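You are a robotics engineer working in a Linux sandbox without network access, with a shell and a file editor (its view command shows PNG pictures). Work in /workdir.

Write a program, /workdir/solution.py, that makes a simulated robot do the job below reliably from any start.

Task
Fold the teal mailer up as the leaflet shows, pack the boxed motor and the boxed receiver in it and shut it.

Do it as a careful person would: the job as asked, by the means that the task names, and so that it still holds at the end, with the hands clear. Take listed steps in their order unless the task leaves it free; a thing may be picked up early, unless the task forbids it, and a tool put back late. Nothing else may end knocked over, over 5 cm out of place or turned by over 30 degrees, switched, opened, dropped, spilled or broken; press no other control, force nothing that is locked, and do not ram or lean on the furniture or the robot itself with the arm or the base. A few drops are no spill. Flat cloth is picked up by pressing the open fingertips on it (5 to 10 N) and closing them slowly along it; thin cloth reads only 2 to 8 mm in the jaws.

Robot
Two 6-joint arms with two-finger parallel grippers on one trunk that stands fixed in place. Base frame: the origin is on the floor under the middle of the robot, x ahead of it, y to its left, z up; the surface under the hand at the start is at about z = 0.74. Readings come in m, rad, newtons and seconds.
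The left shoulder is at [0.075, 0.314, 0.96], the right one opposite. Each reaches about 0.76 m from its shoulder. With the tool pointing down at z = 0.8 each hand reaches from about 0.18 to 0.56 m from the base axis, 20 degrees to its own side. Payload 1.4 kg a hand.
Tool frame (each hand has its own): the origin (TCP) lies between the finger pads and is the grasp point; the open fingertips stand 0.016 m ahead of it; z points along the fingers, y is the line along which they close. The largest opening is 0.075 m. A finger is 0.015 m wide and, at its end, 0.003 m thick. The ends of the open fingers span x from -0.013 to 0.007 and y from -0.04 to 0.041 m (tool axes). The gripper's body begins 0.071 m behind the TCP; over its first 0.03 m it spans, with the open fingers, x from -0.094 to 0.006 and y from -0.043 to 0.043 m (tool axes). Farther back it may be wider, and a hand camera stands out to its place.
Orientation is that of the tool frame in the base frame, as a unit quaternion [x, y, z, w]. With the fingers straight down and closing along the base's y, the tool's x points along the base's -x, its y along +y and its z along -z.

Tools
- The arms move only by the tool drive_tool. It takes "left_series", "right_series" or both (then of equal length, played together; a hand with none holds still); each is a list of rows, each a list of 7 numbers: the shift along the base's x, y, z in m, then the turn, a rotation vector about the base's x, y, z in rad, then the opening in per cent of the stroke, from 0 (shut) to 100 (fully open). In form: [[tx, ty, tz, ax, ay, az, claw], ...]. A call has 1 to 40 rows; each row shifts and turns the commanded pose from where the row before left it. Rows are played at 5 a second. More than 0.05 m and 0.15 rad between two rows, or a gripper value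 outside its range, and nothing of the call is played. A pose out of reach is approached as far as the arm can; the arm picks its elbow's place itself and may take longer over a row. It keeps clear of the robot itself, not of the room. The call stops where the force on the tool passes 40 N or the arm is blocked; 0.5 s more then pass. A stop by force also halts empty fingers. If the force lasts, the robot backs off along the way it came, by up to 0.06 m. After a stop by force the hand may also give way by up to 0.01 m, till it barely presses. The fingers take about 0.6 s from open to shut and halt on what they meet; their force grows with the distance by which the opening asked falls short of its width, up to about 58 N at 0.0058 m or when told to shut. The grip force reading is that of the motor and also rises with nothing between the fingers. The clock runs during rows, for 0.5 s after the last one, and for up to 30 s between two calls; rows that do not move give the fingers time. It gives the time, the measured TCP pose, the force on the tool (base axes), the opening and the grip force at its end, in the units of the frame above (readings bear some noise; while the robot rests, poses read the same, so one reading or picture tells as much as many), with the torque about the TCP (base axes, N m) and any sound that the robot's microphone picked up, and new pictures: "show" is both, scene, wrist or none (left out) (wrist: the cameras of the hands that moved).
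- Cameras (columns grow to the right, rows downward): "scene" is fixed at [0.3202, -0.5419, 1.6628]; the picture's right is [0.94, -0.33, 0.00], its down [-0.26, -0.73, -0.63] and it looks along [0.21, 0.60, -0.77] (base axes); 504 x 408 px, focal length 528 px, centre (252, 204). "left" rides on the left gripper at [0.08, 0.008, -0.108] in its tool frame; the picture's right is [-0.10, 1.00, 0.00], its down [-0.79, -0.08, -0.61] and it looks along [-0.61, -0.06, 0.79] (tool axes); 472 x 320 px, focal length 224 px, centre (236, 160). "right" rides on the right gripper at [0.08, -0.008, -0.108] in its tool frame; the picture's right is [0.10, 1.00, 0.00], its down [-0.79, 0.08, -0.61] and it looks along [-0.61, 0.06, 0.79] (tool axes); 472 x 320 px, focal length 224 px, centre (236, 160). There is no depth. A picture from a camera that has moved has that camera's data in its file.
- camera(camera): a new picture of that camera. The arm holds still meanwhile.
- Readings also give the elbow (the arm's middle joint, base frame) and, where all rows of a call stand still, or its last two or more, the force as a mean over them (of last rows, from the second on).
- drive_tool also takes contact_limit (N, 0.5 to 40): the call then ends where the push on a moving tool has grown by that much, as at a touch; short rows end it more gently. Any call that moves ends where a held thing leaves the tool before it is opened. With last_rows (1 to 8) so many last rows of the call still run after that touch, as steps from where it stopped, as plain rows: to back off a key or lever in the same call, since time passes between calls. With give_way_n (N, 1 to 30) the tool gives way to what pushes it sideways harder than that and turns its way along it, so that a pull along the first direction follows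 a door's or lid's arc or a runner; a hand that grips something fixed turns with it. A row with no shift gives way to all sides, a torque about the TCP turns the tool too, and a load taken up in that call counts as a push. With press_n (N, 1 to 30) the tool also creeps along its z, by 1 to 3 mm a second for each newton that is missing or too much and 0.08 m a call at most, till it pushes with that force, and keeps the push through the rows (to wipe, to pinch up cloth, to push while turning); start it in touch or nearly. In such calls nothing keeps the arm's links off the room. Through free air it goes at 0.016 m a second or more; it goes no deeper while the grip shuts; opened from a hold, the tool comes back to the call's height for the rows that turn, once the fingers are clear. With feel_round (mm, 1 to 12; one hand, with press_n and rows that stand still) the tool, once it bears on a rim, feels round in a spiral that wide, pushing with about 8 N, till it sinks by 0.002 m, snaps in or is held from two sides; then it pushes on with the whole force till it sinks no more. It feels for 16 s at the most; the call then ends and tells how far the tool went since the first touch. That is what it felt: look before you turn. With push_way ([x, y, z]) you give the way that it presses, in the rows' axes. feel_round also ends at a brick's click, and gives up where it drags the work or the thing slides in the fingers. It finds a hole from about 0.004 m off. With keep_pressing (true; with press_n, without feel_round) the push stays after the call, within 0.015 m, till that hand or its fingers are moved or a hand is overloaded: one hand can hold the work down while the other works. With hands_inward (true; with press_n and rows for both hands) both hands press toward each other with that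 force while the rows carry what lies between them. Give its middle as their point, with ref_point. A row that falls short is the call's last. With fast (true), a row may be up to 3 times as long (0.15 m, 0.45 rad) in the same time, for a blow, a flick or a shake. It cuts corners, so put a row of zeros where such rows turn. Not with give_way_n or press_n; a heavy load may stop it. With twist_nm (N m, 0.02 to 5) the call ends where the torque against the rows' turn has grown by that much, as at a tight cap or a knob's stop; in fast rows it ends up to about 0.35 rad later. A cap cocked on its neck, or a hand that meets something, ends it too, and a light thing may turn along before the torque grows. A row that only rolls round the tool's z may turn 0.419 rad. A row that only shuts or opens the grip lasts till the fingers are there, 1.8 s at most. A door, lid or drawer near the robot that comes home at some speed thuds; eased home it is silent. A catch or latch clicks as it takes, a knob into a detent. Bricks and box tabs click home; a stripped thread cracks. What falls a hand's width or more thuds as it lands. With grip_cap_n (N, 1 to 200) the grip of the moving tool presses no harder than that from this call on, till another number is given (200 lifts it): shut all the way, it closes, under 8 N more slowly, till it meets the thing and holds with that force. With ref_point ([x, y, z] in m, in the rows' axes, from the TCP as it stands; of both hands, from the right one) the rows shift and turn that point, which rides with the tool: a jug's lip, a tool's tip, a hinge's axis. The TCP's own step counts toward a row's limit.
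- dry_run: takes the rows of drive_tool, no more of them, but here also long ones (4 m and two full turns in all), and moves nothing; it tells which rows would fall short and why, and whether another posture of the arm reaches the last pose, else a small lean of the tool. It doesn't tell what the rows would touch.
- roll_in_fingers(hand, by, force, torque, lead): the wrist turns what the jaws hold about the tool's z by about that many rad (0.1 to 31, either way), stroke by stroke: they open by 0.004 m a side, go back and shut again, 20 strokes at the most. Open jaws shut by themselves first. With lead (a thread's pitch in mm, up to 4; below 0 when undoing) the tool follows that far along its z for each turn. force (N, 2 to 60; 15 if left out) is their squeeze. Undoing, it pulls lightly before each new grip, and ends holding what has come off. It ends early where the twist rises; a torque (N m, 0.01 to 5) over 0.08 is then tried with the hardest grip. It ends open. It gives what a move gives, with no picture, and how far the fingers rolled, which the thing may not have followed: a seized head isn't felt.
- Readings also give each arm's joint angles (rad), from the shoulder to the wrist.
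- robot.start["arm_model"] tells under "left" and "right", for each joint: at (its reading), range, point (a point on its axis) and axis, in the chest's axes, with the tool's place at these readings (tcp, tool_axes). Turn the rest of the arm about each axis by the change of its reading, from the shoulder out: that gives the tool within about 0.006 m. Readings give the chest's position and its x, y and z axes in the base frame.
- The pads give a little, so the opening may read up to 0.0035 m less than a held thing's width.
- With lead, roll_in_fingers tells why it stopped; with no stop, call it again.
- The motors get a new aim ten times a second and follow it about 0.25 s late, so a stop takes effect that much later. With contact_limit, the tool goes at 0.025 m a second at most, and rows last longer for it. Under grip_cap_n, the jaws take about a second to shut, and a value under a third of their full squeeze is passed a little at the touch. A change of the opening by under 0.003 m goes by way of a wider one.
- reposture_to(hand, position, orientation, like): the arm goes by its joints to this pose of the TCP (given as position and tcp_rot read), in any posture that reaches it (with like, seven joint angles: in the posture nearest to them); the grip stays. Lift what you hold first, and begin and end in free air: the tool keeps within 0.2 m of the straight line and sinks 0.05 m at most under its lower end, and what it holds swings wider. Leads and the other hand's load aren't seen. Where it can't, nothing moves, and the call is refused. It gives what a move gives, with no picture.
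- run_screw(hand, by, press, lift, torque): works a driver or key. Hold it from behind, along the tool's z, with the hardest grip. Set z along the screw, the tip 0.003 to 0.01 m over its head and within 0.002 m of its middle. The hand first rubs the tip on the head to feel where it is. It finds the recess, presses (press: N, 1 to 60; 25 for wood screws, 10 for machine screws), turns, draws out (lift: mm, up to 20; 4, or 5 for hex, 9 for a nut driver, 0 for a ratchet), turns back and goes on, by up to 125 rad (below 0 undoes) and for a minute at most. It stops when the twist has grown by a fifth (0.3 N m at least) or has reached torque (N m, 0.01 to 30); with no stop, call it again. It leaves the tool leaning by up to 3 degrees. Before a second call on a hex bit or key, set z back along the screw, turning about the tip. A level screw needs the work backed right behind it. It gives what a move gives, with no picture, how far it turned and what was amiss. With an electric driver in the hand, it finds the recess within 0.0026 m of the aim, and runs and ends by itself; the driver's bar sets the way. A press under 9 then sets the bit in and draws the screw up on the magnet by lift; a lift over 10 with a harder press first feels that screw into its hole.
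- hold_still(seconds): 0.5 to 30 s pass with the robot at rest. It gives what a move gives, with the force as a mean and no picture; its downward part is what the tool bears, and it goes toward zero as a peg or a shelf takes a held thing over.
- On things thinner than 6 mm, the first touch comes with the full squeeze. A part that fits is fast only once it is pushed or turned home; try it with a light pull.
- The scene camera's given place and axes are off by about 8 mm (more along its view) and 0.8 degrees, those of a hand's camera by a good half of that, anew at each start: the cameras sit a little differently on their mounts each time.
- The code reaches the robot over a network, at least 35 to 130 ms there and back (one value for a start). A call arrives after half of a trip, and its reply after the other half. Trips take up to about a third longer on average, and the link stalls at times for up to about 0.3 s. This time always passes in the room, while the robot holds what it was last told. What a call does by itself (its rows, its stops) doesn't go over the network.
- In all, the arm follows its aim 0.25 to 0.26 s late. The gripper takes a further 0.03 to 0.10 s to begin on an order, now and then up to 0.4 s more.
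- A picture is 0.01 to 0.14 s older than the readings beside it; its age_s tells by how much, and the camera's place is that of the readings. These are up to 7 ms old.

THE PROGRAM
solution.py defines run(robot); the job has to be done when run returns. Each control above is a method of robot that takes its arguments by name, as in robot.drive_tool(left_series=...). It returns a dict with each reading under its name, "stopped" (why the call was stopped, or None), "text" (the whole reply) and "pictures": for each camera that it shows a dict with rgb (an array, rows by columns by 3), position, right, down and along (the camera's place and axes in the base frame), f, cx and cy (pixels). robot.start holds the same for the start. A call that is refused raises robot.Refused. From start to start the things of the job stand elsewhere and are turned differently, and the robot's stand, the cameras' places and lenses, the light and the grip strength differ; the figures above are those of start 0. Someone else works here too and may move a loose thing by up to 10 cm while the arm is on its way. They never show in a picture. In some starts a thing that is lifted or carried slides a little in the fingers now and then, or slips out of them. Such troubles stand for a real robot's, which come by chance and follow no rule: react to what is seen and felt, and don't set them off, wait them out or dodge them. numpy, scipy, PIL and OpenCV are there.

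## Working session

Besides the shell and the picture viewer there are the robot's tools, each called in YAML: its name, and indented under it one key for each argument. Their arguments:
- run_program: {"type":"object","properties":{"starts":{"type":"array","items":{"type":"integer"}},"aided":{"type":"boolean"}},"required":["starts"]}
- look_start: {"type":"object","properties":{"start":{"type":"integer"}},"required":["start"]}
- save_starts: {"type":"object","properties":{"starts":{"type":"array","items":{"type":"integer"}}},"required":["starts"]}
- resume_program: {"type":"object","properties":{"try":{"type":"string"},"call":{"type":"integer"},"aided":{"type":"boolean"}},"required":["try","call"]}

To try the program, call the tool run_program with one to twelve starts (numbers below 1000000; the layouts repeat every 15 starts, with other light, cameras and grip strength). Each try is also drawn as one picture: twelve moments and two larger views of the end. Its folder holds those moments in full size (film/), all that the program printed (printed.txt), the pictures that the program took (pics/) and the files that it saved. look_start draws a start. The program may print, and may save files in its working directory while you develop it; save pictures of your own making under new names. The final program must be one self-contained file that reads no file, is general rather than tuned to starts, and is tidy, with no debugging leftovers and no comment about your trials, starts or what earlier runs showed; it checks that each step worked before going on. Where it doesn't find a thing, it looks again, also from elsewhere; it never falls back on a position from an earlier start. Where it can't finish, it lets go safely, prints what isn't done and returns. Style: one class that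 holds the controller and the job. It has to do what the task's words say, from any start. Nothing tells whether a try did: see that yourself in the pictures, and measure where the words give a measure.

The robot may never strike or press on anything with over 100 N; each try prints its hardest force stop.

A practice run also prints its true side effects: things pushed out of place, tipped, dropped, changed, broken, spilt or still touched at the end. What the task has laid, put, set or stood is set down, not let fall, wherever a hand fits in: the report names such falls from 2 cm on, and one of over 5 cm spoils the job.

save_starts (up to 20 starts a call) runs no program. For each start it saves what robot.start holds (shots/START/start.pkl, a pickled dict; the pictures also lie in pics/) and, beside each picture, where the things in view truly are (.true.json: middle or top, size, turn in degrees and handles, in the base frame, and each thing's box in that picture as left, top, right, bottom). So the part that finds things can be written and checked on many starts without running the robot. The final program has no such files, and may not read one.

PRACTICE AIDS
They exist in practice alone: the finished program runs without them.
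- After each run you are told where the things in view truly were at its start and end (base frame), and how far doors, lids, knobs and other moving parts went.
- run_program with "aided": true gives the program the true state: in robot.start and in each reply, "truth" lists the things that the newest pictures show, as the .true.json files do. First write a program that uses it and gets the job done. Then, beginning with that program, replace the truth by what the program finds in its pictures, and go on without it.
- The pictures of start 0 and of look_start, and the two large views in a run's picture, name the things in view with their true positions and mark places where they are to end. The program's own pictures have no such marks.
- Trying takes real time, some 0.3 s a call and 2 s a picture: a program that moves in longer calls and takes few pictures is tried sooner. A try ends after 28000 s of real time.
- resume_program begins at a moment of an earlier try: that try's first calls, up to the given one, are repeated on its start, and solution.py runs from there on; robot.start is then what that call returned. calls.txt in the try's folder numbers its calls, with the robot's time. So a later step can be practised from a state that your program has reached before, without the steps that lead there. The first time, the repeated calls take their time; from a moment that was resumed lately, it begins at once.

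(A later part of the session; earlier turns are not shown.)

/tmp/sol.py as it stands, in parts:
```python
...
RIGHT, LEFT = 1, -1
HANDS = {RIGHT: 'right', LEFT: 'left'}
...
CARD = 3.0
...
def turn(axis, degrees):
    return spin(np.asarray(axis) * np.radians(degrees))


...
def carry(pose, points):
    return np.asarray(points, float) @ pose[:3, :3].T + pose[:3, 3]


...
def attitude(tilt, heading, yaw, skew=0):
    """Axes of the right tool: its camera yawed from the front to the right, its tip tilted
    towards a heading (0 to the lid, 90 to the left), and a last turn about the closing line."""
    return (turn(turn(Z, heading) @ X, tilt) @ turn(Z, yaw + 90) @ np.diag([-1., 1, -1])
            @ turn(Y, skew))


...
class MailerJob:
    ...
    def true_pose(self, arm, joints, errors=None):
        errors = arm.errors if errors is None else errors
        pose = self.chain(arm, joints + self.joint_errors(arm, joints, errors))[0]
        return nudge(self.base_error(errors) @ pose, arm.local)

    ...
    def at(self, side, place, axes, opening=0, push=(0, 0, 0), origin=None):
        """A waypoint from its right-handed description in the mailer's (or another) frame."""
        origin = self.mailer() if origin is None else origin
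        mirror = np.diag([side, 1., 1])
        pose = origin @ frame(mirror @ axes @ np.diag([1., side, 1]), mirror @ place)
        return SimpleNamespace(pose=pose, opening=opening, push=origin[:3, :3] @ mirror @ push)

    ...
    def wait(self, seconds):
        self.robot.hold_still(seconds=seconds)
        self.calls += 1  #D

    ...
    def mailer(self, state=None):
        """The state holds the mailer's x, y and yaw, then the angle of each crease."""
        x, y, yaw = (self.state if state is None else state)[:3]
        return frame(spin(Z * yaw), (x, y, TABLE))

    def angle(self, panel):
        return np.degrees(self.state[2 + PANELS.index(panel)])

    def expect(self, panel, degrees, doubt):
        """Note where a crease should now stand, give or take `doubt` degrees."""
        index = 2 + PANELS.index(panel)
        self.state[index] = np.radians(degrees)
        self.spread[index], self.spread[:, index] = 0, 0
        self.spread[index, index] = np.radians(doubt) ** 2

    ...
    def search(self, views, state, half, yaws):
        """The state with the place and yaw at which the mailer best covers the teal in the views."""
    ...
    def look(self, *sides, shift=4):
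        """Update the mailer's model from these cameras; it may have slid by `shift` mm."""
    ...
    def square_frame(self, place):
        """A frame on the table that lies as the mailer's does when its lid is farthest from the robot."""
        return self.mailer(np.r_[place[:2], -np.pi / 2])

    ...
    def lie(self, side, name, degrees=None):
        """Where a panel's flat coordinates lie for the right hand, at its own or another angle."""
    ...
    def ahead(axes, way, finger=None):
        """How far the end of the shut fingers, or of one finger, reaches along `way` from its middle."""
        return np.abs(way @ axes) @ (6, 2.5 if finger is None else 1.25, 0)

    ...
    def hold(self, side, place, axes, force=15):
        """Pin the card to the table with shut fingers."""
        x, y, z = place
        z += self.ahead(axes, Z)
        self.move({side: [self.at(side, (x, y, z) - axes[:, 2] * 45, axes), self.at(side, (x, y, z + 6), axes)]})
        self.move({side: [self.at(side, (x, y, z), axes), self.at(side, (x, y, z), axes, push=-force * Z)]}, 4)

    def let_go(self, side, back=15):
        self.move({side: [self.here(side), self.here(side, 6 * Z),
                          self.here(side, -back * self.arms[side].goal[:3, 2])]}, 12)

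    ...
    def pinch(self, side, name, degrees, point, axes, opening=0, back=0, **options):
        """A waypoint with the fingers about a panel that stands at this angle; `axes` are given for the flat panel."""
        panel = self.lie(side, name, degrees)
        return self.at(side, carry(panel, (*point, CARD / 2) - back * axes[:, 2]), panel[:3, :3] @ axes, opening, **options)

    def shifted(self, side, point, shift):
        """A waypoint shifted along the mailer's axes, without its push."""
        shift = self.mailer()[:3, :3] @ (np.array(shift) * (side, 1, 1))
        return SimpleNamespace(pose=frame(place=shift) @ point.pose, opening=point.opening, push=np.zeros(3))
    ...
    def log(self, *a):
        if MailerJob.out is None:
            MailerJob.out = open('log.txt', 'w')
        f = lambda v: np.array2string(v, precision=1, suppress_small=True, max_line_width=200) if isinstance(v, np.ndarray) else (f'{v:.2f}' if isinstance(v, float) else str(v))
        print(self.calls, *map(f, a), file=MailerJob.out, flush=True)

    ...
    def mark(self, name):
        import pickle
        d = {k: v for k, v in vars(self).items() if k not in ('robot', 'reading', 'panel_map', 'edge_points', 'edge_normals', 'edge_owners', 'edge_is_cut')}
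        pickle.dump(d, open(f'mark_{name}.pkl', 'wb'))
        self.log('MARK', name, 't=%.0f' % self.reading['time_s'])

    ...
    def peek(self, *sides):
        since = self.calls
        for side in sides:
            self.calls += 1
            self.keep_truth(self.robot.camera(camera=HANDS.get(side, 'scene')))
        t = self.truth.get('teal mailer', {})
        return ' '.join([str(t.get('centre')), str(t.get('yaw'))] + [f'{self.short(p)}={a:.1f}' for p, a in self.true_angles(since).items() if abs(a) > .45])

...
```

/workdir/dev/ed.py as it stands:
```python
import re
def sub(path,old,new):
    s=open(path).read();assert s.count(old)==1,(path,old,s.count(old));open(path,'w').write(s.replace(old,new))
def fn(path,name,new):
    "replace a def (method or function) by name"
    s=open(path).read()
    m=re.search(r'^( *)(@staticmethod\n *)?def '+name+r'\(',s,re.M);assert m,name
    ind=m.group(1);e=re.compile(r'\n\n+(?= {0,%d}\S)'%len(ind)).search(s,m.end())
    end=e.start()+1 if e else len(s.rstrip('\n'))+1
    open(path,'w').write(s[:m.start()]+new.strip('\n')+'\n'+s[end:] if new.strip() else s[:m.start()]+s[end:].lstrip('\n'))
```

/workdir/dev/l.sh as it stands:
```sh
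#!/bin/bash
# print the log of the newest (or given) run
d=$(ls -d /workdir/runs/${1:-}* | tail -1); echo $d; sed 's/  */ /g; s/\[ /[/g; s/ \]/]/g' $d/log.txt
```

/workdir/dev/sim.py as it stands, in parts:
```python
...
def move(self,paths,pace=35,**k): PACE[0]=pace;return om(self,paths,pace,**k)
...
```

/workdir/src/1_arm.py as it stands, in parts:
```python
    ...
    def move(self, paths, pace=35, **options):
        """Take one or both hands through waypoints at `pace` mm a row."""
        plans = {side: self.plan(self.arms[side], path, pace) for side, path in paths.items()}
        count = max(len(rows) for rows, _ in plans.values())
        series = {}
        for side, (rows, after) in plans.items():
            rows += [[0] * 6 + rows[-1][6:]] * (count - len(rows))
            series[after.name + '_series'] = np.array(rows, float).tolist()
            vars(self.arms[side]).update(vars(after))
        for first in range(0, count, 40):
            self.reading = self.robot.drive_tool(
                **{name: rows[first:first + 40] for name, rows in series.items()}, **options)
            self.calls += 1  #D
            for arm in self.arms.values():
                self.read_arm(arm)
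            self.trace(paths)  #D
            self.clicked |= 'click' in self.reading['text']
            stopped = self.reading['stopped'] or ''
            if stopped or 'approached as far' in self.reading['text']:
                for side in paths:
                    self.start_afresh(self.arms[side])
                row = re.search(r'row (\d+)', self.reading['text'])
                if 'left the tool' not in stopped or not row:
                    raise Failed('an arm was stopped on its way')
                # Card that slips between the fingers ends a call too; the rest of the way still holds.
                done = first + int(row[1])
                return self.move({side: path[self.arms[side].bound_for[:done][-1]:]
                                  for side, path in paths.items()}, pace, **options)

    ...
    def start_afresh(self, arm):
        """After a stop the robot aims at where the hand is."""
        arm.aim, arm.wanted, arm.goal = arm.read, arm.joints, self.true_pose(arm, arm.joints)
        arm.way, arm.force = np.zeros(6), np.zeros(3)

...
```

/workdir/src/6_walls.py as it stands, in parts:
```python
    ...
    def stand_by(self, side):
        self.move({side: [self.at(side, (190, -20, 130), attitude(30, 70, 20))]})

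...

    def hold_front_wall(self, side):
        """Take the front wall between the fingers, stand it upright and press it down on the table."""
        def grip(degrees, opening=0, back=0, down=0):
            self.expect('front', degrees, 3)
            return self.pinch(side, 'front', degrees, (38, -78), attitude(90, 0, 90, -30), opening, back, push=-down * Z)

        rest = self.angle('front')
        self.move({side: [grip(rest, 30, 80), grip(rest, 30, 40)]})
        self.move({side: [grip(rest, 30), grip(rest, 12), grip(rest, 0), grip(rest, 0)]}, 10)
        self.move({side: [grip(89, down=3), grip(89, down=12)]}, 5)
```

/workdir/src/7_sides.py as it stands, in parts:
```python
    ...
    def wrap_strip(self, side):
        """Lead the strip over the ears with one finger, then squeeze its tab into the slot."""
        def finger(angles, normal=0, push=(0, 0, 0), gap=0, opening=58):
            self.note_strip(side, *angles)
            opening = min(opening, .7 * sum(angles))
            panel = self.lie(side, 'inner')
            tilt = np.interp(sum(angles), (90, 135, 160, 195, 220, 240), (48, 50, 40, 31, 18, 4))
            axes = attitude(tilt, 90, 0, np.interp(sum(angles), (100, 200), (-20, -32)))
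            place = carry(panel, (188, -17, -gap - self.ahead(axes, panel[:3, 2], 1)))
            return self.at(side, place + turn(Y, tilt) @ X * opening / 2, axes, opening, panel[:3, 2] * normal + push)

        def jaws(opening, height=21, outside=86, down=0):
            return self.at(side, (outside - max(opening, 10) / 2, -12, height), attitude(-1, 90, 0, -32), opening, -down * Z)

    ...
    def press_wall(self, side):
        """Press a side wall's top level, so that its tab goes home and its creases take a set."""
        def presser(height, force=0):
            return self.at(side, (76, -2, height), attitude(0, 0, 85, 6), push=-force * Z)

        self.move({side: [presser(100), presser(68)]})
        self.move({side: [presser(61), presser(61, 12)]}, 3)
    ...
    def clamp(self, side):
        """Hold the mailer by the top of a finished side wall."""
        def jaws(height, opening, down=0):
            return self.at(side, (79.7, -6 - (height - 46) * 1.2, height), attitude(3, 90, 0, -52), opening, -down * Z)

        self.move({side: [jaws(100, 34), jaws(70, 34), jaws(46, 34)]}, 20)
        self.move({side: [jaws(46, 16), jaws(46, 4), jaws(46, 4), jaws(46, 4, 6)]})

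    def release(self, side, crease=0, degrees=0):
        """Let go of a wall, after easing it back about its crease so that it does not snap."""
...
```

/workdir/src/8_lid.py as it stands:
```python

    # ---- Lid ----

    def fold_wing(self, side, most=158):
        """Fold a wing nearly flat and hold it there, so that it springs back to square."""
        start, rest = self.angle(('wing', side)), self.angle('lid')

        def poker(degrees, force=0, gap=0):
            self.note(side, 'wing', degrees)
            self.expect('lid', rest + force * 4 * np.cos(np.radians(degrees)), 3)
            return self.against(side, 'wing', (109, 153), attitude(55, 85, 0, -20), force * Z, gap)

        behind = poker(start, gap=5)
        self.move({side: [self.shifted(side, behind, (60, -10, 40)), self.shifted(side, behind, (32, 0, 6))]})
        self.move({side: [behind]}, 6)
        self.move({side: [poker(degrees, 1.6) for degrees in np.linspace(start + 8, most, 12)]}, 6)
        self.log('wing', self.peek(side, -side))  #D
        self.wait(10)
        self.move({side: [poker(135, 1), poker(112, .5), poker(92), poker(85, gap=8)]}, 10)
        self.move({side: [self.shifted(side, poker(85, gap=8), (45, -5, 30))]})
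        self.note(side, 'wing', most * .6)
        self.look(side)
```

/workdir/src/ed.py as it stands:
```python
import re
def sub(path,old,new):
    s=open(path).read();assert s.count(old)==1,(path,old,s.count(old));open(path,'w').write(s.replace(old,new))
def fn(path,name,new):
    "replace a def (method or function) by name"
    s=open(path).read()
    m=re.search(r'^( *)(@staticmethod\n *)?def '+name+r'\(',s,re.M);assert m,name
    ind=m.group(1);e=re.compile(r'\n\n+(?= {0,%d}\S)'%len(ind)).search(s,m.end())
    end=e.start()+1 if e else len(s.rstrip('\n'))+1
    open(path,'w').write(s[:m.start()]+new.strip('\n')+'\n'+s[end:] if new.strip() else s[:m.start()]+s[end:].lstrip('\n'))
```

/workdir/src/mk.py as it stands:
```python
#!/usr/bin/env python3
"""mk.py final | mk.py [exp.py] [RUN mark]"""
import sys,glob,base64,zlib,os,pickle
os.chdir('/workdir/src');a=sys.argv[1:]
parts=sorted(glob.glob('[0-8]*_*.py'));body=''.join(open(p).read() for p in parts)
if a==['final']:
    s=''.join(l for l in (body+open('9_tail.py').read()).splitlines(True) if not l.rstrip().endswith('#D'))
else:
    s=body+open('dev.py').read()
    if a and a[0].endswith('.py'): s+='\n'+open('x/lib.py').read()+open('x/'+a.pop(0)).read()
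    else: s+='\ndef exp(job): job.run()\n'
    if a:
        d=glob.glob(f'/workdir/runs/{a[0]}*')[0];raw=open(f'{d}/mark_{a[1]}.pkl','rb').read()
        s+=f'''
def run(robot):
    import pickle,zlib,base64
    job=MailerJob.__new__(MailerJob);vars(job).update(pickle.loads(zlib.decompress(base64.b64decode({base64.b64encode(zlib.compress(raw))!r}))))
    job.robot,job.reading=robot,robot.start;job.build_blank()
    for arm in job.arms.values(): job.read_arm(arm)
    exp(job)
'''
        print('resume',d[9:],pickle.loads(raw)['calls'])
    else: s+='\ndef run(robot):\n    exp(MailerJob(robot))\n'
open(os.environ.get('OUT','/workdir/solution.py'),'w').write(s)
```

```bash
cd /workdir/src; python3 - <<'E'
from ed import *
sub('7_sides.py',"(188, -17, -gap","(188, -8, -gap")
sub('7_sides.py',"/ 2, -12, height), attitude(-1","/ 2, 2, height), attitude(-1")
sub('6_walls.py',"""grip(89, down=3), grip(89, down=12)]}, 5)""","""grip(degrees, down=3), grip(degrees, down=12)]}, 5)""")
sub('6_walls.py',"def hold_front_wall(self, side):","def hold_front_wall(self, side, degrees=89):")
s=open('7_sides.py').read()
s+='''    def carry_mailer(self, side, target):
        """Slide the held mailer until it lies square at the target."""
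        arm, start, end = self.arms[side], self.mailer(), self.square_frame(target)
        held = np.linalg.inv(start) @ self.true_pose(arm, arm.joints)
        self.move({side: [SimpleNamespace(pose=origin @ held, opening=arm.opening, push=-Z) for origin in (start, end)]}, 6)
        self.state[:3] = *target, -np.pi / 2

'''
open('7_sides.py','w').write(s)
s=open('8_lid.py').read()
s+='''
    def set_lid(self, closing, tuck):
        """Expect the lid this many degrees forward of upright, and the tuck flap at its angle."""
        self.expect('lid', closing + 90 - self.angle('back'), 6)
        self.expect('tuck', tuck, 8)

    def fold_tuck(self, side):
        """Crease the tuck flap while the other hand holds the front wall, then bring the lid forward by it."""
        def about(opening, back=0):
            return self.at(side, carry(self.lie(side, 'tuck'), (35, 214 + back, CARD / 2)), attitude(5, 0, 90, -20), opening)

        def grip(closing, tuck, opening=0, back=0, down=3):
            self.set_lid(closing, tuck)
            return self.pinch(side, 'tuck', tuck, (35, 214), attitude(-90, 0, 90, -20), opening, back, push=-down * Z)

        self.move({side: [self.shifted(side, about(50, 40), (70, -40, 10)), about(50, 40)]})
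        self.move({side: [about(50), about(22), grip(-15, 20, 14, down=0), grip(-15, 20, down=0), grip(-15, 20, down=0)]}, 8)
        self.log('tuck pinched', self.arms[side].width, self.peek(-side))  #D
        self.move({side: [grip(-20, degrees) for degrees in (35, 50, 65, 85)]}, 6)
        self.log('tuck folded', self.peek(-side))  #D
        self.release(-side)
        self.stand_by(-side)
        self.move({side: [grip(-5, 65), grip(10, 52), grip(26, 42)]}, 6)
        self.log('lid forward', self.peek(-side))  #D
        self.wait(6)
        self.move({side: [grip(12, 42, down=2), grip(0, 42, down=0), grip(0, 42, 12, down=0), grip(0, 42, 30, down=0)]}, 6)
        self.move({side: [grip(0, 42, 30, 50, 0)]}, 15)

    def close_lid(self, side):
        """Close the lid with one finger on it and the other on the tuck flap, which they squeeze into the box."""
        def jaws(closing, tuck, tilt=10, opening=None, down=1.3, lift=0):
            self.set_lid(closing, tuck)
            axes, across = attitude(tilt, 0, 90, -20), turn(X, tilt) @ Y
            flap, lid = self.lie(side, 'tuck'), self.lie(side, 'lid')
            front = carry(flap, (0, 223, -self.ahead(axes, flap[:3, 2], 1)))
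            behind = carry(lid, (0, 150, -self.ahead(axes, lid[:3, 2], 1)))
            span = opening + 2.5 if opening else (behind - front) @ lid[:3, 2] / (across @ lid[:3, 2])
            return self.at(side, front + across * span / 2 + lift * Z, axes, span - 2.5, -down * Z)

        closing, tuck = self.angle('lid') + self.angle('back') - 90, self.angle('tuck')
        self.move({side: [jaws(closing, tuck, 14, 70, 0, 50), jaws(closing, tuck, 14, 70, 0, 8)]}, 25)
        self.move({side: [jaws(*np.array([closing, tuck]) * (1 - share) + np.array([48, 68]) * share, 12, 70)
                          for share in np.linspace(0, 1, 6)[1:]]}, 6)
        self.log('A', self.peek(-side))  #D
        self.expect('back', 85, 5)
        self.move({side: [jaws(50, degrees) for degrees in (72, 80, 88, 95, 102)]}, 4)
        self.log('B', self.arms[side].width, self.peek(-side))  #D
        self.move({side: [jaws(56, 101, 15), jaws(62, 100, 20), jaws(68, 98, 25)]}, 4)
        self.log('C', self.peek(-side))  #D

        def presser(closing, opening, down):
            self.set_lid(closing, 90)
            return self.at(side, carry(self.lie(side, 'lid'), (0, 150, -2)) - Y * opening / 2, attitude(4, 0, 90, -20), opening, -down * Z)

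        self.move({side: [presser(68, 48, 1.5), presser(68, 60, 2), presser(68, 72, 2)]}, 4)
        self.log('D', self.peek(-side))  #D
        self.move({side: [presser(80, 72, 3), presser(90, 72, 4)]}, 4)
        self.log('E', self.peek(-side))  #D
        self.wait(8)
        self.let_go(side, 60)
        self.log('F', self.peek(-side))  #D

    def press_lid(self, side):
        """Press the lid's front edge home and keep it there until its crease has taken a set."""
        self.hold(side, (0, -22, 58), attitude(10, 45, 60), 8)
        self.log('G', self.peek(-side))  #D
        self.wait(15)
        self.let_go(side, 60)
        self.set_lid(90, 90)
'''
open('8_lid.py','w').write(s)
E
cat > x/a.py <<'E'
def exp(j):
    j.verbose=False
    j.look(RIGHT);j.wrap_strip(RIGHT);j.stand_by(RIGHT);j.release(LEFT,44.5,-10);j.expect('back',79,5);j.stand_by(LEFT);j.look(RIGHT,LEFT,shift=8);j.press_wall(RIGHT);j.stand_by(RIGHT);j.look(RIGHT,LEFT);j.mark('right')
    j.clamp(RIGHT);j.look(LEFT);j.wrap_strip(LEFT);j.stand_by(LEFT);j.carry_mailer(RIGHT,(400,0));j.release(RIGHT);j.stand_by(RIGHT);j.look(RIGHT,LEFT,shift=8);j.press_wall(LEFT);j.stand_by(LEFT);j.look(RIGHT,LEFT);j.mark('sides')
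    j.hold_front_wall(LEFT,j.angle('front'));j.look(RIGHT);j.fold_wing(RIGHT);j.stand_by(RIGHT);j.release(LEFT);j.stand_by(LEFT);j.look(RIGHT,LEFT)
    j.hold_front_wall(RIGHT,j.angle('front'));j.look(LEFT);j.fold_wing(LEFT);j.mark('wings');j.verbose=True
    j.fold_tuck(LEFT);j.stand_by(LEFT);j.look(RIGHT,LEFT,shift=8);j.mark('tuck')
    j.close_lid(RIGHT);j.stand_by(RIGHT);j.look(RIGHT,LEFT,shift=8);j.press_lid(RIGHT);j.stand_by(RIGHT);j.look(RIGHT,LEFT);j.wait(20);j.log(j.peek(1,-1,0))
E
./mk.py a.py 083 held; python3 ../dev/sim.py | tail -32
```

```text
resume runs/083_start11 205
221 ['run:1461', 'exp:1449', 'wrap_strip:1096'] r:Ri0@0/8s14
224 ['run:1461', 'exp:1449', 'release:1155'] l:lid6@0/6s63 l:tuck7@4/6s63 l:Lbe0@0/6s16 l:Lw3@0/6s54
233 ['run:1461', 'exp:1450', 'clamp:1147'] r:Ro0@3/5s14 r:Rt1@1/5s33 r:Ri-1@3/5s21 r:Rfe1@1/5s14
239 ['run:1461', 'exp:1450', 'wrap_strip:1086'] AIMGAP 21@4/9
249 ['run:1461', 'exp:1450', 'wrap_strip:1096'] l:Li0@0/8s14
253 ['run:1461', 'exp:1450', 'release:1155'] r:Ro-0@1/6s21 r:Rt2@2/6s33 r:Ri1@3/6s21
UNREACH left [-44.33333333 124.1275253  192.09193047] [ 0.52320689  1.29693238 -0.14896086  1.69996205  1.30541291 -1.07147342] 7.023993375798773
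y", line 1203, in fold_tuck
    self.move({side: [self.shifted(side, about(50, 40), (70, -40, 10)), about(50, 40)]})
    ~~~~~~~~~^^^^^^^^^^^^^^^^^^^^^^^^^^^^^^^^^^^^^^^^^^^^^^^^^^^^^^^^^^^^^^^^^^^^^^^^^^^
  File "/workdir/src/../dev/sim.py", line 56, in move
    def move(self,paths,pace=35,**k): PACE[0]=pace;return om(self,paths,pace,**k)
                                                          ~~^^^^^^^^^^^^^^^^^^^^^
  File "/workdir/solution.py", line 290, in move
    plans = {side: self.plan(self.arms[side], path, pace) for side, path in paths.items()}
                   ~~~~~~~~~^^^^^^^^^^^^^^^^^^^^^^^^^^^^^
  File "/workdir/solution.py", line 273, in plan
    joints = self.joints_for(arm, pose, after.wanted)
  File "/workdir/solution.py", line 237, in joints_for
    raise Failed(f'the {arm.name} hand cannot reach its place')
<run_path>.Failed: the left hand cannot reach its place
```

```bash
cd /workdir/src; python3 - <<'E'
from ed import *
sub('8_lid.py',"""        def about(opening, back=0):
            return self.at(side, carry(self.lie(side, 'tuck'), (35, 214 + back, CARD / 2)), attitude(5, 0, 90, -20), opening)
""","""        def about(opening, x=35, y=214):
            return self.at(side, carry(self.lie(side, 'tuck'), (x, y, CARD / 2)), attitude(8, 0, 90, -25), opening)
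""")
sub('8_lid.py',"[self.shifted(side, about(50, 40), (70, -40, 10)), about(50, 40)]","[about(50, 150, 220), about(50, 85, 225)]")
sub('8_lid.py',"(35, 214), attitude(-90, 0, 90, -20)","(35, 214), attitude(-90, 0, 90, -22)")
E
./mk.py a.py 083 held; python3 ../dev/sim.py | tail -n +8
```

```text
resume runs/083_start11 205
287 ['exp:1453', 'fold_tuck:1208', 'release:1153'] GAP -25@3/4 AIMGAP -17@0/4
288 ['exp:1453', 'fold_tuck:1208', 'release:1155'] GAP -25@4/6 AIMGAP -14@4/6
289 ['exp:1453', 'fold_tuck:1208', 'release:1157'] GAP -13@0/7 AIMGAP 1@0/7
290 ['exp:1453', 'fold_tuck:1209', 'stand_by:1015'] GAP 2@0/13 AIMGAP 3@0/13
ok t=263
```

```bash
cd /workdir/src; python3 - <<'E'
from ed import *
sub('8_lid.py',"(35, 214), attitude(-90, 0, 90, -22)","(48, 214), attitude(-90, 0, 90, -34)")
sub('8_lid.py',"x=35, y=214","x=48, y=214")
sub('8_lid.py',"attitude(8, 0, 90, -25)","attitude(4, 0, 90, -34)")
sub('8_lid.py',"about(50, 85, 225)","about(50, 95, 225)")
sub('6_walls.py',"(38, -78), attitude(90, 0, 90, -30)","(38, -80), attitude(90, 0, 90, -40)")
E
./mk.py a.py 083 held; python3 ../dev/sim.py | tail -n +7
```

```text
resume runs/083_start11 205
272 ['run:1461', 'exp:1451', 'release:1155'] l:front4@0/6s33
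287 ['exp:1453', 'fold_tuck:1208', 'release:1153'] AIMGAP 13@3/4
288 ['exp:1453', 'fold_tuck:1208', 'release:1155'] AIMGAP 10@0/6 r:front4@0/6s33
289 ['exp:1453', 'fold_tuck:1208', 'release:1157'] AIMGAP 17@0/7
291 ['run:1461', 'exp:1453', 'fold_tuck:1210'] lJ3 -0.00
293 ['run:1461', 'exp:1453', 'fold_tuck:1213'] lJ3 0.04
ok t=263
```

```bash
cd /workdir/src; python3 - <<'E'
from ed import *
sub('8_lid.py',"for degrees in (35, 50, 65, 85)]}, 6)","for degrees in (35, 50, 65)]}, 6)")
sub('8_lid.py',"[grip(-5, 65), grip(10, 52), grip(26, 42)]}, 6)","[grip(-20, 65, down=5), grip(-20, 86, down=5)]}, 6)\n        self.log('tuck most', self.peek(-side))  #D\n        self.move({side: [grip(-5, 62), grip(10, 46), grip(22, 38)]}, 6)")
E
./mk.py a.py 083 held; python3 ../dev/sim.py | tail -n +7
```

```text
resume runs/083_start11 205
272 ['run:1463', 'exp:1453', 'release:1155'] l:front4@0/6s33
288 ['exp:1455', 'fold_tuck:1208', 'release:1155'] r:front4@0/6s33
292 ['run:1463', 'exp:1455', 'fold_tuck:1212'] lJ3 0.09
ok t=263
```

resume_program:
  try: "runs/083_start11"
  call: 205
  aided: true

```text
start 11: the program crashed; ended at 493 s after 35 calls; force stops 0; side effects: none; picture: runs/085_start11/film.png
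truly, at the start (base frame, m): teal mailer middle [0.485, -0.05, 0.741], turned -88.0 degrees; boxed motor middle [0.521, 0.229, 0.75], turned -107.0 degrees; teal mailer inside top [0.489, -0.05, 0.743], turned -88.0 degrees; boxed receiver middle [0.601, -0.247, 0.748], turned -136.0 degrees; stubby aerial middle [0.418, 0.51, 0.761], turned -90.0 degrees; pink drone battery middle [0.42, 0.42, 0.753], turned -93.0 degrees; red thumb nut middle [0.416, -0.503, 0.747], turned -90.0 degrees; red thumb nut middle [0.416, -0.555, 0.747], turned -90.0 degrees; purple thumb nut middle [0.418, 0.563, 0.748], turned -90.0 degrees; guard post middle [0.49, -0.515, 0.784], turned -90.0 degrees; guard post middle [0.49, -0.56, 0.784], turned -90.0 degrees; brass spacer block middle [0.416, -0.635, 0.746], turned -87.0 degrees; guard post middle [0.49, -0.605, 0.784], turned -90.0 degrees; yellow push-on propeller middle [0.548, 0.408, 0.748], turned -39.0 degrees; red push-on propeller middle [0.548, 0.533, 0.748], turned -70.0 degrees; top plate middle [0.418, 0.725, 0.746], turned -88.0 degrees
truly, at the end (base frame, m): teal mailer middle [0.522, -0.074, 0.77], turned -69.0 degrees; boxed motor middle [0.521, 0.229, 0.75], turned -107.0 degrees; boxed receiver middle [0.601, -0.247, 0.748], turned -136.0 degrees; teal mailer right front ear middle [0.547, -0.151, 0.813], turned to 89.2 degrees (shut 90.0, open 0.0); teal mailer left inner wall middle [0.494, 0.087, 0.807], turned to 0.8 degrees (shut 90.0, open 0.0); teal mailer front wall middle [0.504, -0.081, 0.823], turned to 79.5 degrees (shut 90.0, open 0.0); teal mailer left wall top middle [0.493, 0.059, 0.794], turned to 0.7 degrees (shut 90.0, open 0.0); teal mailer right outer wall middle [0.57, -0.146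, 0.792], turned to 89.5 degrees (shut 90.0, open 0.0); teal mailer right inner wall middle [0.568, -0.139, 0.793], turned to 100.9 degrees (shut 90.0, open 0.0); teal mailer left front ear middle [0.489, 0.001, 0.813], turned to 83.8 degrees (shut 90.0, open 0.0); teal mailer left outer wall middle [0.493, 0.03, 0.781], turned to 31.5 degrees (shut 90.0, open 0.0); teal mailer right back ear middle [0.605, -0.129, 0.764], turned to 89.0 degrees (shut 90.0, open 0.0); teal mailer left back ear middle [0.547, 0.024, 0.764], turned to 81.0 degrees (shut 90.0, open 0.0); teal mailer back wall middle [0.581, -0.052, 0.746], turned to 49.5 degrees (shut 90.0, open 0.0); teal mailer left lid wing middle [0.613, 0.059, 0.748], turned to 0.0 degrees (shut 90.0, open 0.0); teal mailer right lid wing middle [0.679, -0.113, 0.748], turned to 0.0 degrees (shut 90.0, open 0.0)
truly, parts that move: teal mailer left back ear turns from 90 (shut) to 0 (open) degrees: 77.9 at the start, 77.5 to 89.9 on the way, 81 at the end; teal mailer left outer wall turns from 90 (shut) to 0 (open) degrees: 25.5 at the start, 21.8 to 31.5 on the way, 31.5 at the end; teal mailer left front ear turns from 90 (shut) to 0 (open) degrees: 84 at the start, 83.8 to 84 on the way, 83.8 at the end; teal mailer left wall top turns from 90 (shut) to 0 (open) degrees: 1.2 at the start, 0.7 to 1.2 on the way, 0.7 at the end; teal mailer left lid wing turns from 90 (shut) to 0 (open) degrees: 0 at the start, 0 to 0 on the way, 0 at the end; teal mailer left inner wall turns from 90 (shut) to 0 (open) degrees: 1.3 at the start, 0.8 to 1.3 on the way, 0.8 at the end; teal mailer back wall turns from 90 (shut) to 0 (open) degrees: 88.6 at the start, 49.5 to 89.3 on the way, 49.5 at the end; teal mailer right inner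 wall turns from 90 (shut) to 0 (open) degrees: 1.2 at the start, 1.2 to 107.5 on the way, 100.9 at the end
Traceback (most recent call last):
  File "solution.py", line 1463, in run
    exp(job)
    ~~~^^^^^
  File "solution.py", line 1451, in exp
    j.look(RIGHT);j.wrap_strip(RIGHT);j.stand_by(RIGHT);j.release(LEFT,44.5,-10);j.expect('back',79,5);j.stand_by(LEFT);j.look(RIGHT,LEFT,shift=8);j.press_wall(RIGHT);j.stand_by(RIGHT);j.look(RIGHT,LEFT);j.mark('right')
                                                                                                                        ~~~~~~^^^^^^^^^^^^^^^^^^^^
  File "solution.py", line 636, in look
    assert fit.share > .4  #D
           ^^^^^^^^^^^^^^
AssertionError
```

```bash
cd /workdir; dev/l.sh | cut -c1-230
```

```text
/workdir/runs/085_start11
206 LOOK [1] 0.89/262 [424.3 -3.7] -74.4 d [2.6 -2.9] front=79(79) back=89(89) lid=-15(-15) Rfe=91 Rbe=85 Ro=39 Lfe=84(84) Lbe=78~4(78) Lo=25(26)
210 (90, 75, 10) [0.423, -0.023, 0.742] -78.0 Rfe=90.5 Rbe=90.0 Ro=90.4 Rt=76.4 Ri=12.0 Lfe=84.0 Lbe=78.4 Lo=25.1 Lt=1.2 Li=1.3
212 (88, 90, 60) [0.423, -0.023, 0.742] -77.0 front=79.7 Rfe=89.3 Rbe=89.4 Ro=89.7 Rt=87.6 Ri=59.1 Lfe=84.0 Lbe=78.3 Lo=24.4 Lt=1.2 Li=1.3
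216 r [82.2 -0.8 16.] e [2.7 -2.8 1.] F [-0.4 1.5 -6.4] w16 stopped in row 8 (right hand): the held thing left the tool; the commanded pose is now the measured one
218 13 [0.425, -0.022, 0.741] -77.0 front=79.7 Rfe=89.4 Rbe=89.4 Ro=89.8 Rt=70.3 Ri=106.2 Lfe=83.9 Lbe=77.8 Lo=21.8 Lt=1.2 Li=1.2
221 11.50 [0.423, -0.022, 0.741] -78.0 front=79.6 Rfe=89.5 Rbe=89.4 Ro=89.7 Rt=74.7 Ri=104.3 Lfe=83.9 Lbe=79.1 Lo=24.3 Lt=1.2 Li=1.2
224 10 [0.422, -0.021, 0.742] -78.0 front=79.6 Rfe=89.3 Rbe=89.4 Ro=89.7 Rt=79.5 Ri=100.9 Lfe=83.9 Lbe=79.4 Lo=25.3 Lt=1.2 Li=1.2
227 8 [0.422, -0.021, 0.741] -78.0 Rfe=89.8 Rbe=89.8 Ro=90.4 Rt=79.0 Ri=101.3 Lfe=83.9 Lbe=79.5 Lo=25.8 Lt=1.2 Li=1.2
229 open [0.422, -0.021, 0.742] -78.0 Rfe=89.5 Rbe=89.3 Ro=89.6 Rt=78.4 Ri=100.8 Lfe=83.9 Lbe=79.6 Lo=26.1 Lt=1.2 Li=1.2
233 eased [0.508, -0.082, 0.799] -87.0 back=49.6 lid=-14.7 Rfe=89.2 Rbe=89.0 Ro=89.5 Rt=78.2 Ri=100.9 Lfe=83.9 Lbe=89.9 Lo=30.0 Lt=1.1 Li=1.2
235 opened [0.522, -0.074, 0.77] -69.0 front=79.5 back=49.5 lid=-12.8 Rfe=89.2 Ro=89.5 Rt=78.2 Ri=100.9 Lfe=83.8 Lbe=81.0 Lo=31.5 Lt=0.7 Li=0.8
237 out [0.522, -0.074, 0.77] -69.0 front=79.5 back=49.5 Rfe=89.2 Rbe=89.0 Ro=89.5 Rt=78.2 Ri=100.9 Lfe=83.8 Lbe=81.0 Lo=31.5 Lt=0.7 Li=0.8
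240 LOOK [1, -1] 0.09/312 [430. -2.3] -75.9 d [5.7 1.4] front=79(80) back=52(50) lid=-15 Rfe=89(89) Rbe=89(89) Ro=90~8(90) Rt=78~4(78) Ri=101~4(101) Lfe=84(84) Lbe=81~4(81) Lo=32(32)
```

```bash
cd /workdir/src; python3 - <<'E'
from ed import *
sub('1_arm.py',"""                for side in paths:
                    self.start_afresh(self.arms[side])
                row = re.search(r'row (\\d+)', self.reading['text'])
""","""                holding = {side: [SimpleNamespace(pose=arm.goal, opening=arm.opening, push=arm.force)]
                           for side, arm in self.arms.items() if arm.force.any()}
                for side in HANDS if stopped else paths:
                    self.start_afresh(self.arms[side])
                row = re.search(r'row (\\d+)', self.reading['text'])
""")
sub('1_arm.py',"""                return self.move({side: path[self.arms[side].bound_for[:done][-1]:]
                                  for side, path in paths.items()}, pace, **options)""","""                rest = {side: path[self.arms[side].bound_for[:done][-1]:] for side, path in paths.items()}
                return self.move({**holding, **rest}, pace, **options)""")
sub('7_sides.py',"""            return self.at(side, (76, -2, height), attitude(0, 0, 85, 6), push=-force * Z)

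        self.move({side: [presser(100), presser(68)]})""","""            return self.at(side, (77, 0, height + 3), attitude(0, 90, 0, -32), push=-force * Z)

        self.move({side: [presser(85), presser(85), presser(68)]}, 15)""")
E
cat > x/a.py <<'E'
def exp(j):
    j.verbose=False
    j.look(RIGHT);j.wrap_strip(RIGHT);j.look(RIGHT);j.press_wall(RIGHT);j.stand_by(RIGHT);j.release(LEFT,44.5,-10);j.expect('back',79,5);j.stand_by(LEFT);j.look(RIGHT,LEFT,shift=8);j.mark('right')
    j.clamp(RIGHT);j.look(LEFT);j.wrap_strip(LEFT);j.look(LEFT);j.press_wall(LEFT);j.stand_by(LEFT);j.carry_mailer(RIGHT,(400,0));j.release(RIGHT);j.stand_by(RIGHT);j.look(RIGHT,LEFT,shift=8);j.mark('sides')
    j.hold_front_wall(LEFT,j.angle('front'));j.look(RIGHT);j.fold_wing(RIGHT);j.stand_by(RIGHT);j.release(LEFT);j.stand_by(LEFT);j.look(RIGHT,LEFT)
    j.hold_front_wall(RIGHT,j.angle('front'));j.look(LEFT);j.fold_wing(LEFT);j.mark('wings');j.verbose=True
    j.fold_tuck(LEFT);j.stand_by(LEFT);j.look(RIGHT,LEFT,shift=8);j.mark('tuck')
    j.close_lid(RIGHT);j.stand_by(RIGHT);j.look(RIGHT,LEFT,shift=8);j.press_lid(RIGHT);j.stand_by(RIGHT);j.look(RIGHT,LEFT);j.wait(20);j.log(j.peek(1,-1,0))
E
./mk.py a.py 083 held; python3 ../dev/sim.py | tail -n +3
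```

```text
resume runs/083_start11 205
232 ['run:1465', 'exp:1454', 'clamp:1149'] r:Ro0@3/5s14 r:Rt1@1/5s33 r:Ri-1@3/5s21 r:Rfe1@1/5s14
238 ['run:1465', 'exp:1454', 'wrap_strip:1088'] AIMGAP 21@4/9
248 ['run:1465', 'exp:1454', 'wrap_strip:1098'] l:Li0@0/8s14
256 ['run:1465', 'exp:1454', 'release:1157'] r:Ro-0@1/6s21 r:Rt2@2/6s33 r:Ri1@2/6s21
270 ['run:1465', 'exp:1455', 'release:1157'] l:front4@1/6s33
286 ['exp:1457', 'fold_tuck:1210', 'release:1157'] r:front4@1/6s33
290 ['run:1465', 'exp:1457', 'fold_tuck:1214'] lJ3 0.09
ok t=254
```

resume_program:
  try: "runs/083_start11"
  call: 205
  aided: true

```text
start 11: the program crashed; ended at 580 s after 77 calls; force stops 0; side effects: none; picture: runs/086_start11/film.png
truly, at the start (base frame, m): teal mailer middle [0.485, -0.05, 0.741], turned -88.0 degrees; boxed motor middle [0.521, 0.229, 0.75], turned -107.0 degrees; teal mailer inside top [0.489, -0.05, 0.743], turned -88.0 degrees; boxed receiver middle [0.601, -0.247, 0.748], turned -136.0 degrees; stubby aerial middle [0.418, 0.51, 0.761], turned -90.0 degrees; pink drone battery middle [0.42, 0.42, 0.753], turned -93.0 degrees; red thumb nut middle [0.416, -0.503, 0.747], turned -90.0 degrees; red thumb nut middle [0.416, -0.555, 0.747], turned -90.0 degrees; purple thumb nut middle [0.418, 0.563, 0.748], turned -90.0 degrees; guard post middle [0.49, -0.515, 0.784], turned -90.0 degrees; guard post middle [0.49, -0.56, 0.784], turned -90.0 degrees; brass spacer block middle [0.416, -0.635, 0.746], turned -87.0 degrees; guard post middle [0.49, -0.605, 0.784], turned -90.0 degrees; yellow push-on propeller middle [0.548, 0.408, 0.748], turned -39.0 degrees; red push-on propeller middle [0.548, 0.533, 0.748], turned -70.0 degrees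; top plate middle [0.418, 0.725, 0.746], turned -88.0 degrees
truly, at the end (base frame, m): teal mailer middle [0.392, -0.017, 0.741], turned -91.0 degrees; boxed motor middle [0.521, 0.229, 0.75], turned -107.0 degrees; teal mailer inside top [0.396, -0.017, 0.743], turned -91.0 degrees; boxed receiver middle [0.601, -0.247, 0.748], turned -136.0 degrees; teal mailer right front ear middle [0.361, -0.097, 0.771], turned to 89.2 degrees (shut 90.0, open 0.0); teal mailer right wall top middle [0.391, -0.098, 0.799], turned to 85.4 degrees (shut 90.0, open 0.0); teal mailer right inner wall middle [0.391, -0.094, 0.771], turned to 93.9 degrees (shut 90.0, open 0.0); teal mailer right outer wall middle [0.391, -0.101, 0.77], turned to 89.4 degrees (shut 90.0, open 0.0); teal mailer front wall middle [0.343, -0.017, 0.769], turned to 80.0 degrees (shut 90.0, open 0.0); teal mailer right back ear middle [0.422, -0.098, 0.771], turned to 89.2 degrees (shut 90.0, open 0.0); teal mailer left wall top middle [0.394, 0.101, 0.789], turned to 49.4 degrees (shut 90.0, open 0.0); teal mailer left inner wall middle [0.393, 0.074, 0.8], turned to 64.7 degrees (shut 90.0, open 0.0); teal mailer right lid wing middle [0.464, -0.111, 0.836], turned to 0.0 degrees (shut 90.0, open 0.0); teal mailer left lid wing middle [0.466, 0.074, 0.836], turned to 0.0 degrees (shut 90.0, open 0.0); teal mailer left outer wall middle [0.394, 0.084, 0.764], turned to 50.7 degrees (shut 90.0, open 0.0); teal mailer left front ear middle [0.363, 0.065, 0.771], turned to 84.1 degrees (shut 90.0, open 0.0)
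truly, parts that move: teal mailer left back ear turns from 90 (shut) to 0 (open) degrees: 77.9 at the start, 77.7 to 93.5 on the way, 84.9 at the end; teal mailer left outer wall turns from 90 (shut) to 0 (open) degrees: 25.5 at the start, 21 to 90.9 on the way, 50.7 at the end; teal mailer left front ear turns from 90 (shut) to 0 (open) degrees: 84 at the start, 83.9 to 93.4 on the way, 84.1 at the end; teal mailer left wall top turns from 90 (shut) to 0 (open) degrees: 1.2 at the start, 1 to 87.9 on the way, 49.4 at the end; teal mailer left lid wing turns from 90 (shut) to 0 (open) degrees: 0 at the start, 0 to 0 on the way, 0 at the end; teal mailer left inner wall turns from 90 (shut) to 0 (open) degrees: 1.3 at the start, 1 to 109.7 on the way, 64.7 at the end; teal mailer back wall turns from 90 (shut) to 0 (open) degrees: 88.6 at the start, 79.7 to 89.8 on the way, 79.7 at the end; teal mailer right inner wall turns from 90 (shut) to 0 (open) degrees: 1.2 at the start, 1.2 to 100.3 on the way, 93.9 at the end
Traceback (most recent call last):
  File "solution.py", line 1465, in run
    exp(job)
    ~~~^^^^^
  File "solution.py", line 1454, in exp
    j.clamp(RIGHT);j.look(LEFT);j.wrap_strip(LEFT);j.look(LEFT);j.press_wall(LEFT);j.stand_by(LEFT);j.carry_mailer(RIGHT,(400,0));j.release(RIGHT);j.stand_by(RIGHT);j.look(RIGHT,LEFT,shift=8);j.mark('sides')
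                                                                                                                                  ~~~~~~~~~^^^^^^^
  File "solution.py", line 1159, in release
    self.move({side: [self.here(side, -75 * pose[:3, 2])]}, 15)
    ~~~~~~~~~^^^^^^^^^^^^^^^^^^^^^^^^^^^^^^^^^^^^^^^^^^^^^^^^^^
  File "solution.py", line 313, in move
    raise Failed('an arm was stopped on its way')
<run_path>.Failed: an arm was stopped on its way
```

```bash
cd /workdir; dev/l.sh | cut -c1-230
```

```text
/workdir/runs/086_start11
206 LOOK [1] 0.89/263 [424.3 -3.7] -74.4 d [2.6 -2.9] front=79(79) back=89(89) lid=-15(-15) Rfe=91 Rbe=85 Ro=39 Lfe=84(84) Lbe=78~4(78) Lo=25(26)
210 (90, 75, 10) [0.423, -0.023, 0.742] -77.0 Rfe=90.5 Rbe=90.0 Ro=90.4 Rt=76.6 Ri=11.9 Lfe=84.0 Lbe=78.4 Lo=25.2 Lt=1.2 Li=1.3
212 (88, 90, 60) [0.423, -0.023, 0.742] -77.0 front=79.7 Rfe=89.3 Rbe=89.4 Ro=89.7 Rt=87.7 Ri=58.7 Lfe=84.0 Lbe=78.3 Lo=24.4 Lt=1.2 Li=1.3
217 13 [0.424, -0.022, 0.741] -77.0 front=79.6 Rfe=89.3 Rbe=89.4 Ro=89.6 Rt=78.8 Ri=100.3 Lfe=83.9 Lbe=77.9 Lo=21.7 Lt=1.2 Li=1.2
219 r [83.1 -7.6 6.2] e [2.8 -9.6 -8.8] F [-0.2 -0.1 -1.8] w11 heard: click
220 11.50 [0.424, -0.022, 0.741] -77.0 front=79.6 Rfe=89.3 Rbe=89.3 Ro=89.6 Rt=82.3 Ri=97.1 Lfe=83.9 Lbe=78.1 Lo=21.6 Lt=1.2 Li=1.2
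222 open [0.424, -0.022, 0.742] -77.0 Rfe=89.3 Rbe=89.3 Ro=89.5 Rt=82.2 Ri=97.1 Lfe=83.9 Lbe=78.2 Lo=21.6 Lt=1.2 Li=1.2
224 LOOK [1] 0.83/87 [425.2 -5.3] -74.2 d [0.9 -1.6] front=79 back=89 lid=-15 Rfe=89(89) Rbe=89(89) Ro=88(90) Rt=82~4(82) Ri=97~4(97) Lfe=84(84) Lbe=78(78) Lo=22(22)
227 pressed [0.424, -0.022, 0.741] -77.0 Rfe=89.3 Rbe=89.4 Ro=89.7 Rt=85.6 Ri=93.7 Lfe=83.9 Lbe=78.3 Lo=21.4 Lt=1.2 Li=1.2
230 free [0.424, -0.022, 0.742] -77.0 Rfe=89.7 Rbe=89.3 Ro=89.5 Rt=86.0 Ri=93.3 Lfe=83.9 Lbe=78.4 Lo=21.0 Lt=1.2 Li=1.2
233 eased [0.425, -0.022, 0.742] -77.0 front=79.9 back=80.4 lid=-14.7 tuck=-1.4 Ro=89.4 Rt=86.0 Lfe=83.9 Lbe=77.7 Lo=29.6 Lt=1.2 Li=1.2
235 opened [0.425, -0.022, 0.741] -77.0 front=79.9 back=80.4 lid=-14.6 Rfe=89.2 Ro=89.4 Rt=86.0 Lfe=83.9 Lbe=77.7 Lo=29.6 Lt=1.2 Li=1.2
237 out [0.425, -0.022, 0.741] -77.0 front=79.9 back=80.4 lid=-14.6 Rfe=89.2 Ro=89.4 Rt=86.0 Lfe=83.9 Lbe=77.7 Lo=29.6 Lt=1.2 Li=1.2
240 LOOK [1, -1] 0.89/439 [425.2 -5.9] -74.2 d [-0. -0.6] front=80 back=81 lid=-15(-15) Rfe=89(89) Rbe=89(89) Ro=87(89) Rt=86~4(86) Ri=93~4(93) Lfe=84(84) Lbe=79(78) Lo=29(30)
240 MARK right t=499
243 LOOK [-1] 0.89/247 [426. -8.3] -74.5 d [0.8 -2.5] front=80(80) back=80(80) lid=-14(-14) Rfe=89(89) Rbe=89(89) Ro=89(89) Rt=87~4(87) Ri=93~4(93) Lfe=84 Lbe=79 Lo=31
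247 (90, 75, 10) [0.424, -0.019, 0.743] -76.0 front=79.9 Rfe=89.2 Rbe=89.2 Ro=89.4 Rt=86.5 Ri=94.0 Lfe=93.4 Lbe=93.5 Lo=90.9 Lt=77.3 Li=11.9
249 (88, 90, 60) [0.424, -0.019, 0.742] -76.0 front=79.9 Rfe=89.2 Rbe=89.2 Ro=89.4 Rt=86.3 Ri=94.1 Lfe=89.2 Lbe=89.2 Lo=89.4 Lt=87.9 Li=60.6
251 l [81.2 -0.5 19.1] e [3.2 -2.5 -1.9] F [-0.2 0.1 0.] w19 stopped in row 9 (left hand): the held thing left the tool; the commanded pose is now the measured one GAP 30
252 r [79.2 -5. 43.5] e [2.1 0.7 -2.5] F [-0.5 -0.8 -5.] w9 stopped in row 1 (left hand): the held thing left the tool; the commanded pose is now the measured one GAP 29
252 l [80.1 -1.8 19.2] e [2.1 -3.8 -1.8] F [-0.3 0.7 -1.1] w19 stopped in row 1 (left hand): the held thing left the tool; the commanded pose is now the measured one GAP 29
256 13 [0.426, -0.022, 0.743] -77.0 front=79.9 Rfe=89.2 Rbe=89.2 Ro=89.4 Rt=85.7 Ri=94.7 Lfe=89.3 Lbe=89.3 Lo=89.8 Lt=69.6 Li=108.9
259 11.50 [0.425, -0.022, 0.743] -77.0 front=79.9 back=80.0 Rfe=89.2 Rbe=89.2 Ro=89.4 Rt=85.6 Ri=94.9 Lfe=89.3 Lbe=89.3 Lo=89.7 Lt=69.8 Li=108.1
262 10 [0.425, -0.022, 0.742] -77.0 front=79.9 Rfe=89.2 Rbe=89.2 Ro=89.4 Rt=85.3 Ri=95.2 Lfe=89.3 Lbe=89.3 Lo=89.8 Lt=69.4 Li=109.3
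265 8 [0.425, -0.022, 0.742] -77.0 front=79.9 back=79.9 Rfe=89.2 Rbe=89.2 Ro=89.4 Rt=84.7 Ri=95.3 Lfe=89.9 Lbe=89.9 Lo=90.4 Lt=70.4 Li=109.7
267 open [0.425, -0.022, 0.743] -77.0 front=79.9 back=79.9 Rfe=89.2 Rbe=89.2 Ro=89.4 Rt=86.2 Ri=94.2 Lfe=89.1 Lbe=89.1 Lo=88.9 Lt=68.8 Li=97.4
269 LOOK [-1] 0.78/174 [430.2 -5.3] -75.8 d [4.2 3.1] front=80(80) back=80 lid=-14 Rfe=89(89) Rbe=89(89) Ro=91(89) Rt=87~4(87) Ri=94~4(94) Lfe=84(84) Lbe=85(85) Lo=50(52) Lt=50~3(50) Li=66~3(65)
272 pressed [0.424, -0.021, 0.741] -77.0 front=79.9 Rfe=89.2 Rbe=89.2 Ro=89.4 Rt=84.3 Ri=95.9 Lfe=84.6 Lbe=85.1 Lo=51.3 Lt=50.0 Li=68.8
275 free [0.424, -0.021, 0.743] -77.0 front=80.0 Rfe=89.2 Rbe=89.2 Ro=89.4 Rt=85.9 Ri=94.6 Lfe=84.1 Lbe=84.9 Lo=50.9 Lt=49.5 Li=64.8
279 eased [0.392, -0.017, 0.743] -91.0 front=80.0 back=79.7 lid=-14.4 Rfe=89.2 Rbe=89.2 Ro=89.4 Rt=86.1 Ri=94.4 Lt=49.5 Li=64.8
281 opened [0.392, -0.017, 0.741] -91.0 front=80.0 back=79.7 lid=-14.4 Rfe=89.2 Rbe=89.2 Ro=89.4 Rt=85.4 Ri=93.9 Lt=49.4 Li=64.7
```

```bash
cd /workdir; grep -h "OOR\|approached" runs/*/log.txt | cut -c1-420 | tail -8
```

```text
    ["right hand out of reach, approached as far as the arm can: row 1 (row 1: the arm would meet the robot's body; short by 0.008 m and 0.0 rad)"]
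right hand out of reach, approached as far as the arm can: row 1 (row 1: the arm would meet the robot's body; short by 0.008 m and 0.0 rad)
    ['right hand out of reach, approached as far as the arm can: row 4 (row 4: joint 4 at its end (1 is at the shoulder); short by 0.002 m and 0.052 rad)']
    ['right hand out of reach, approached as far as the arm can: row 2 (row 2: joint 4 at its end (1 is at the shoulder); short by 0.016 m and 0.0 rad)']
87   l [-28.9  13.7   5.2] e [  0.3   0.  -39.6] F [ 3.  -5.7  2. ] w0 left hand out of reach, approached as far as the arm can: row 6 (row 6: the arm would meet
97   r [ 31.7 -81.5  11. ] e [  1.7 -10.7 -35. ] F [10.2 -4.5 25.2] w31 right hand OOR: row 5 (row 5: the arm would meet the other arm; short by 0.003 m and 0.0 rad) GAP 23
104   r [  38.6 -112.4   33.2] e [ 1.9 -7.3 18.3] F [-5.1 11.5 -5.6] w24 right hand OOR: row 7 (row 7: the arm would meet the robot's body; short by 0.012 m and 0.0 rad)
78   r [ 23.5 -90.6  37.5] e [-0.1 -6.1 28. ] F [ -2.1   4.  -15. ] w50 right hand OOR: row 2 (row 2: the arm would meet the other arm; short by 0.003 m and 0.017 rad) GAP 31
```

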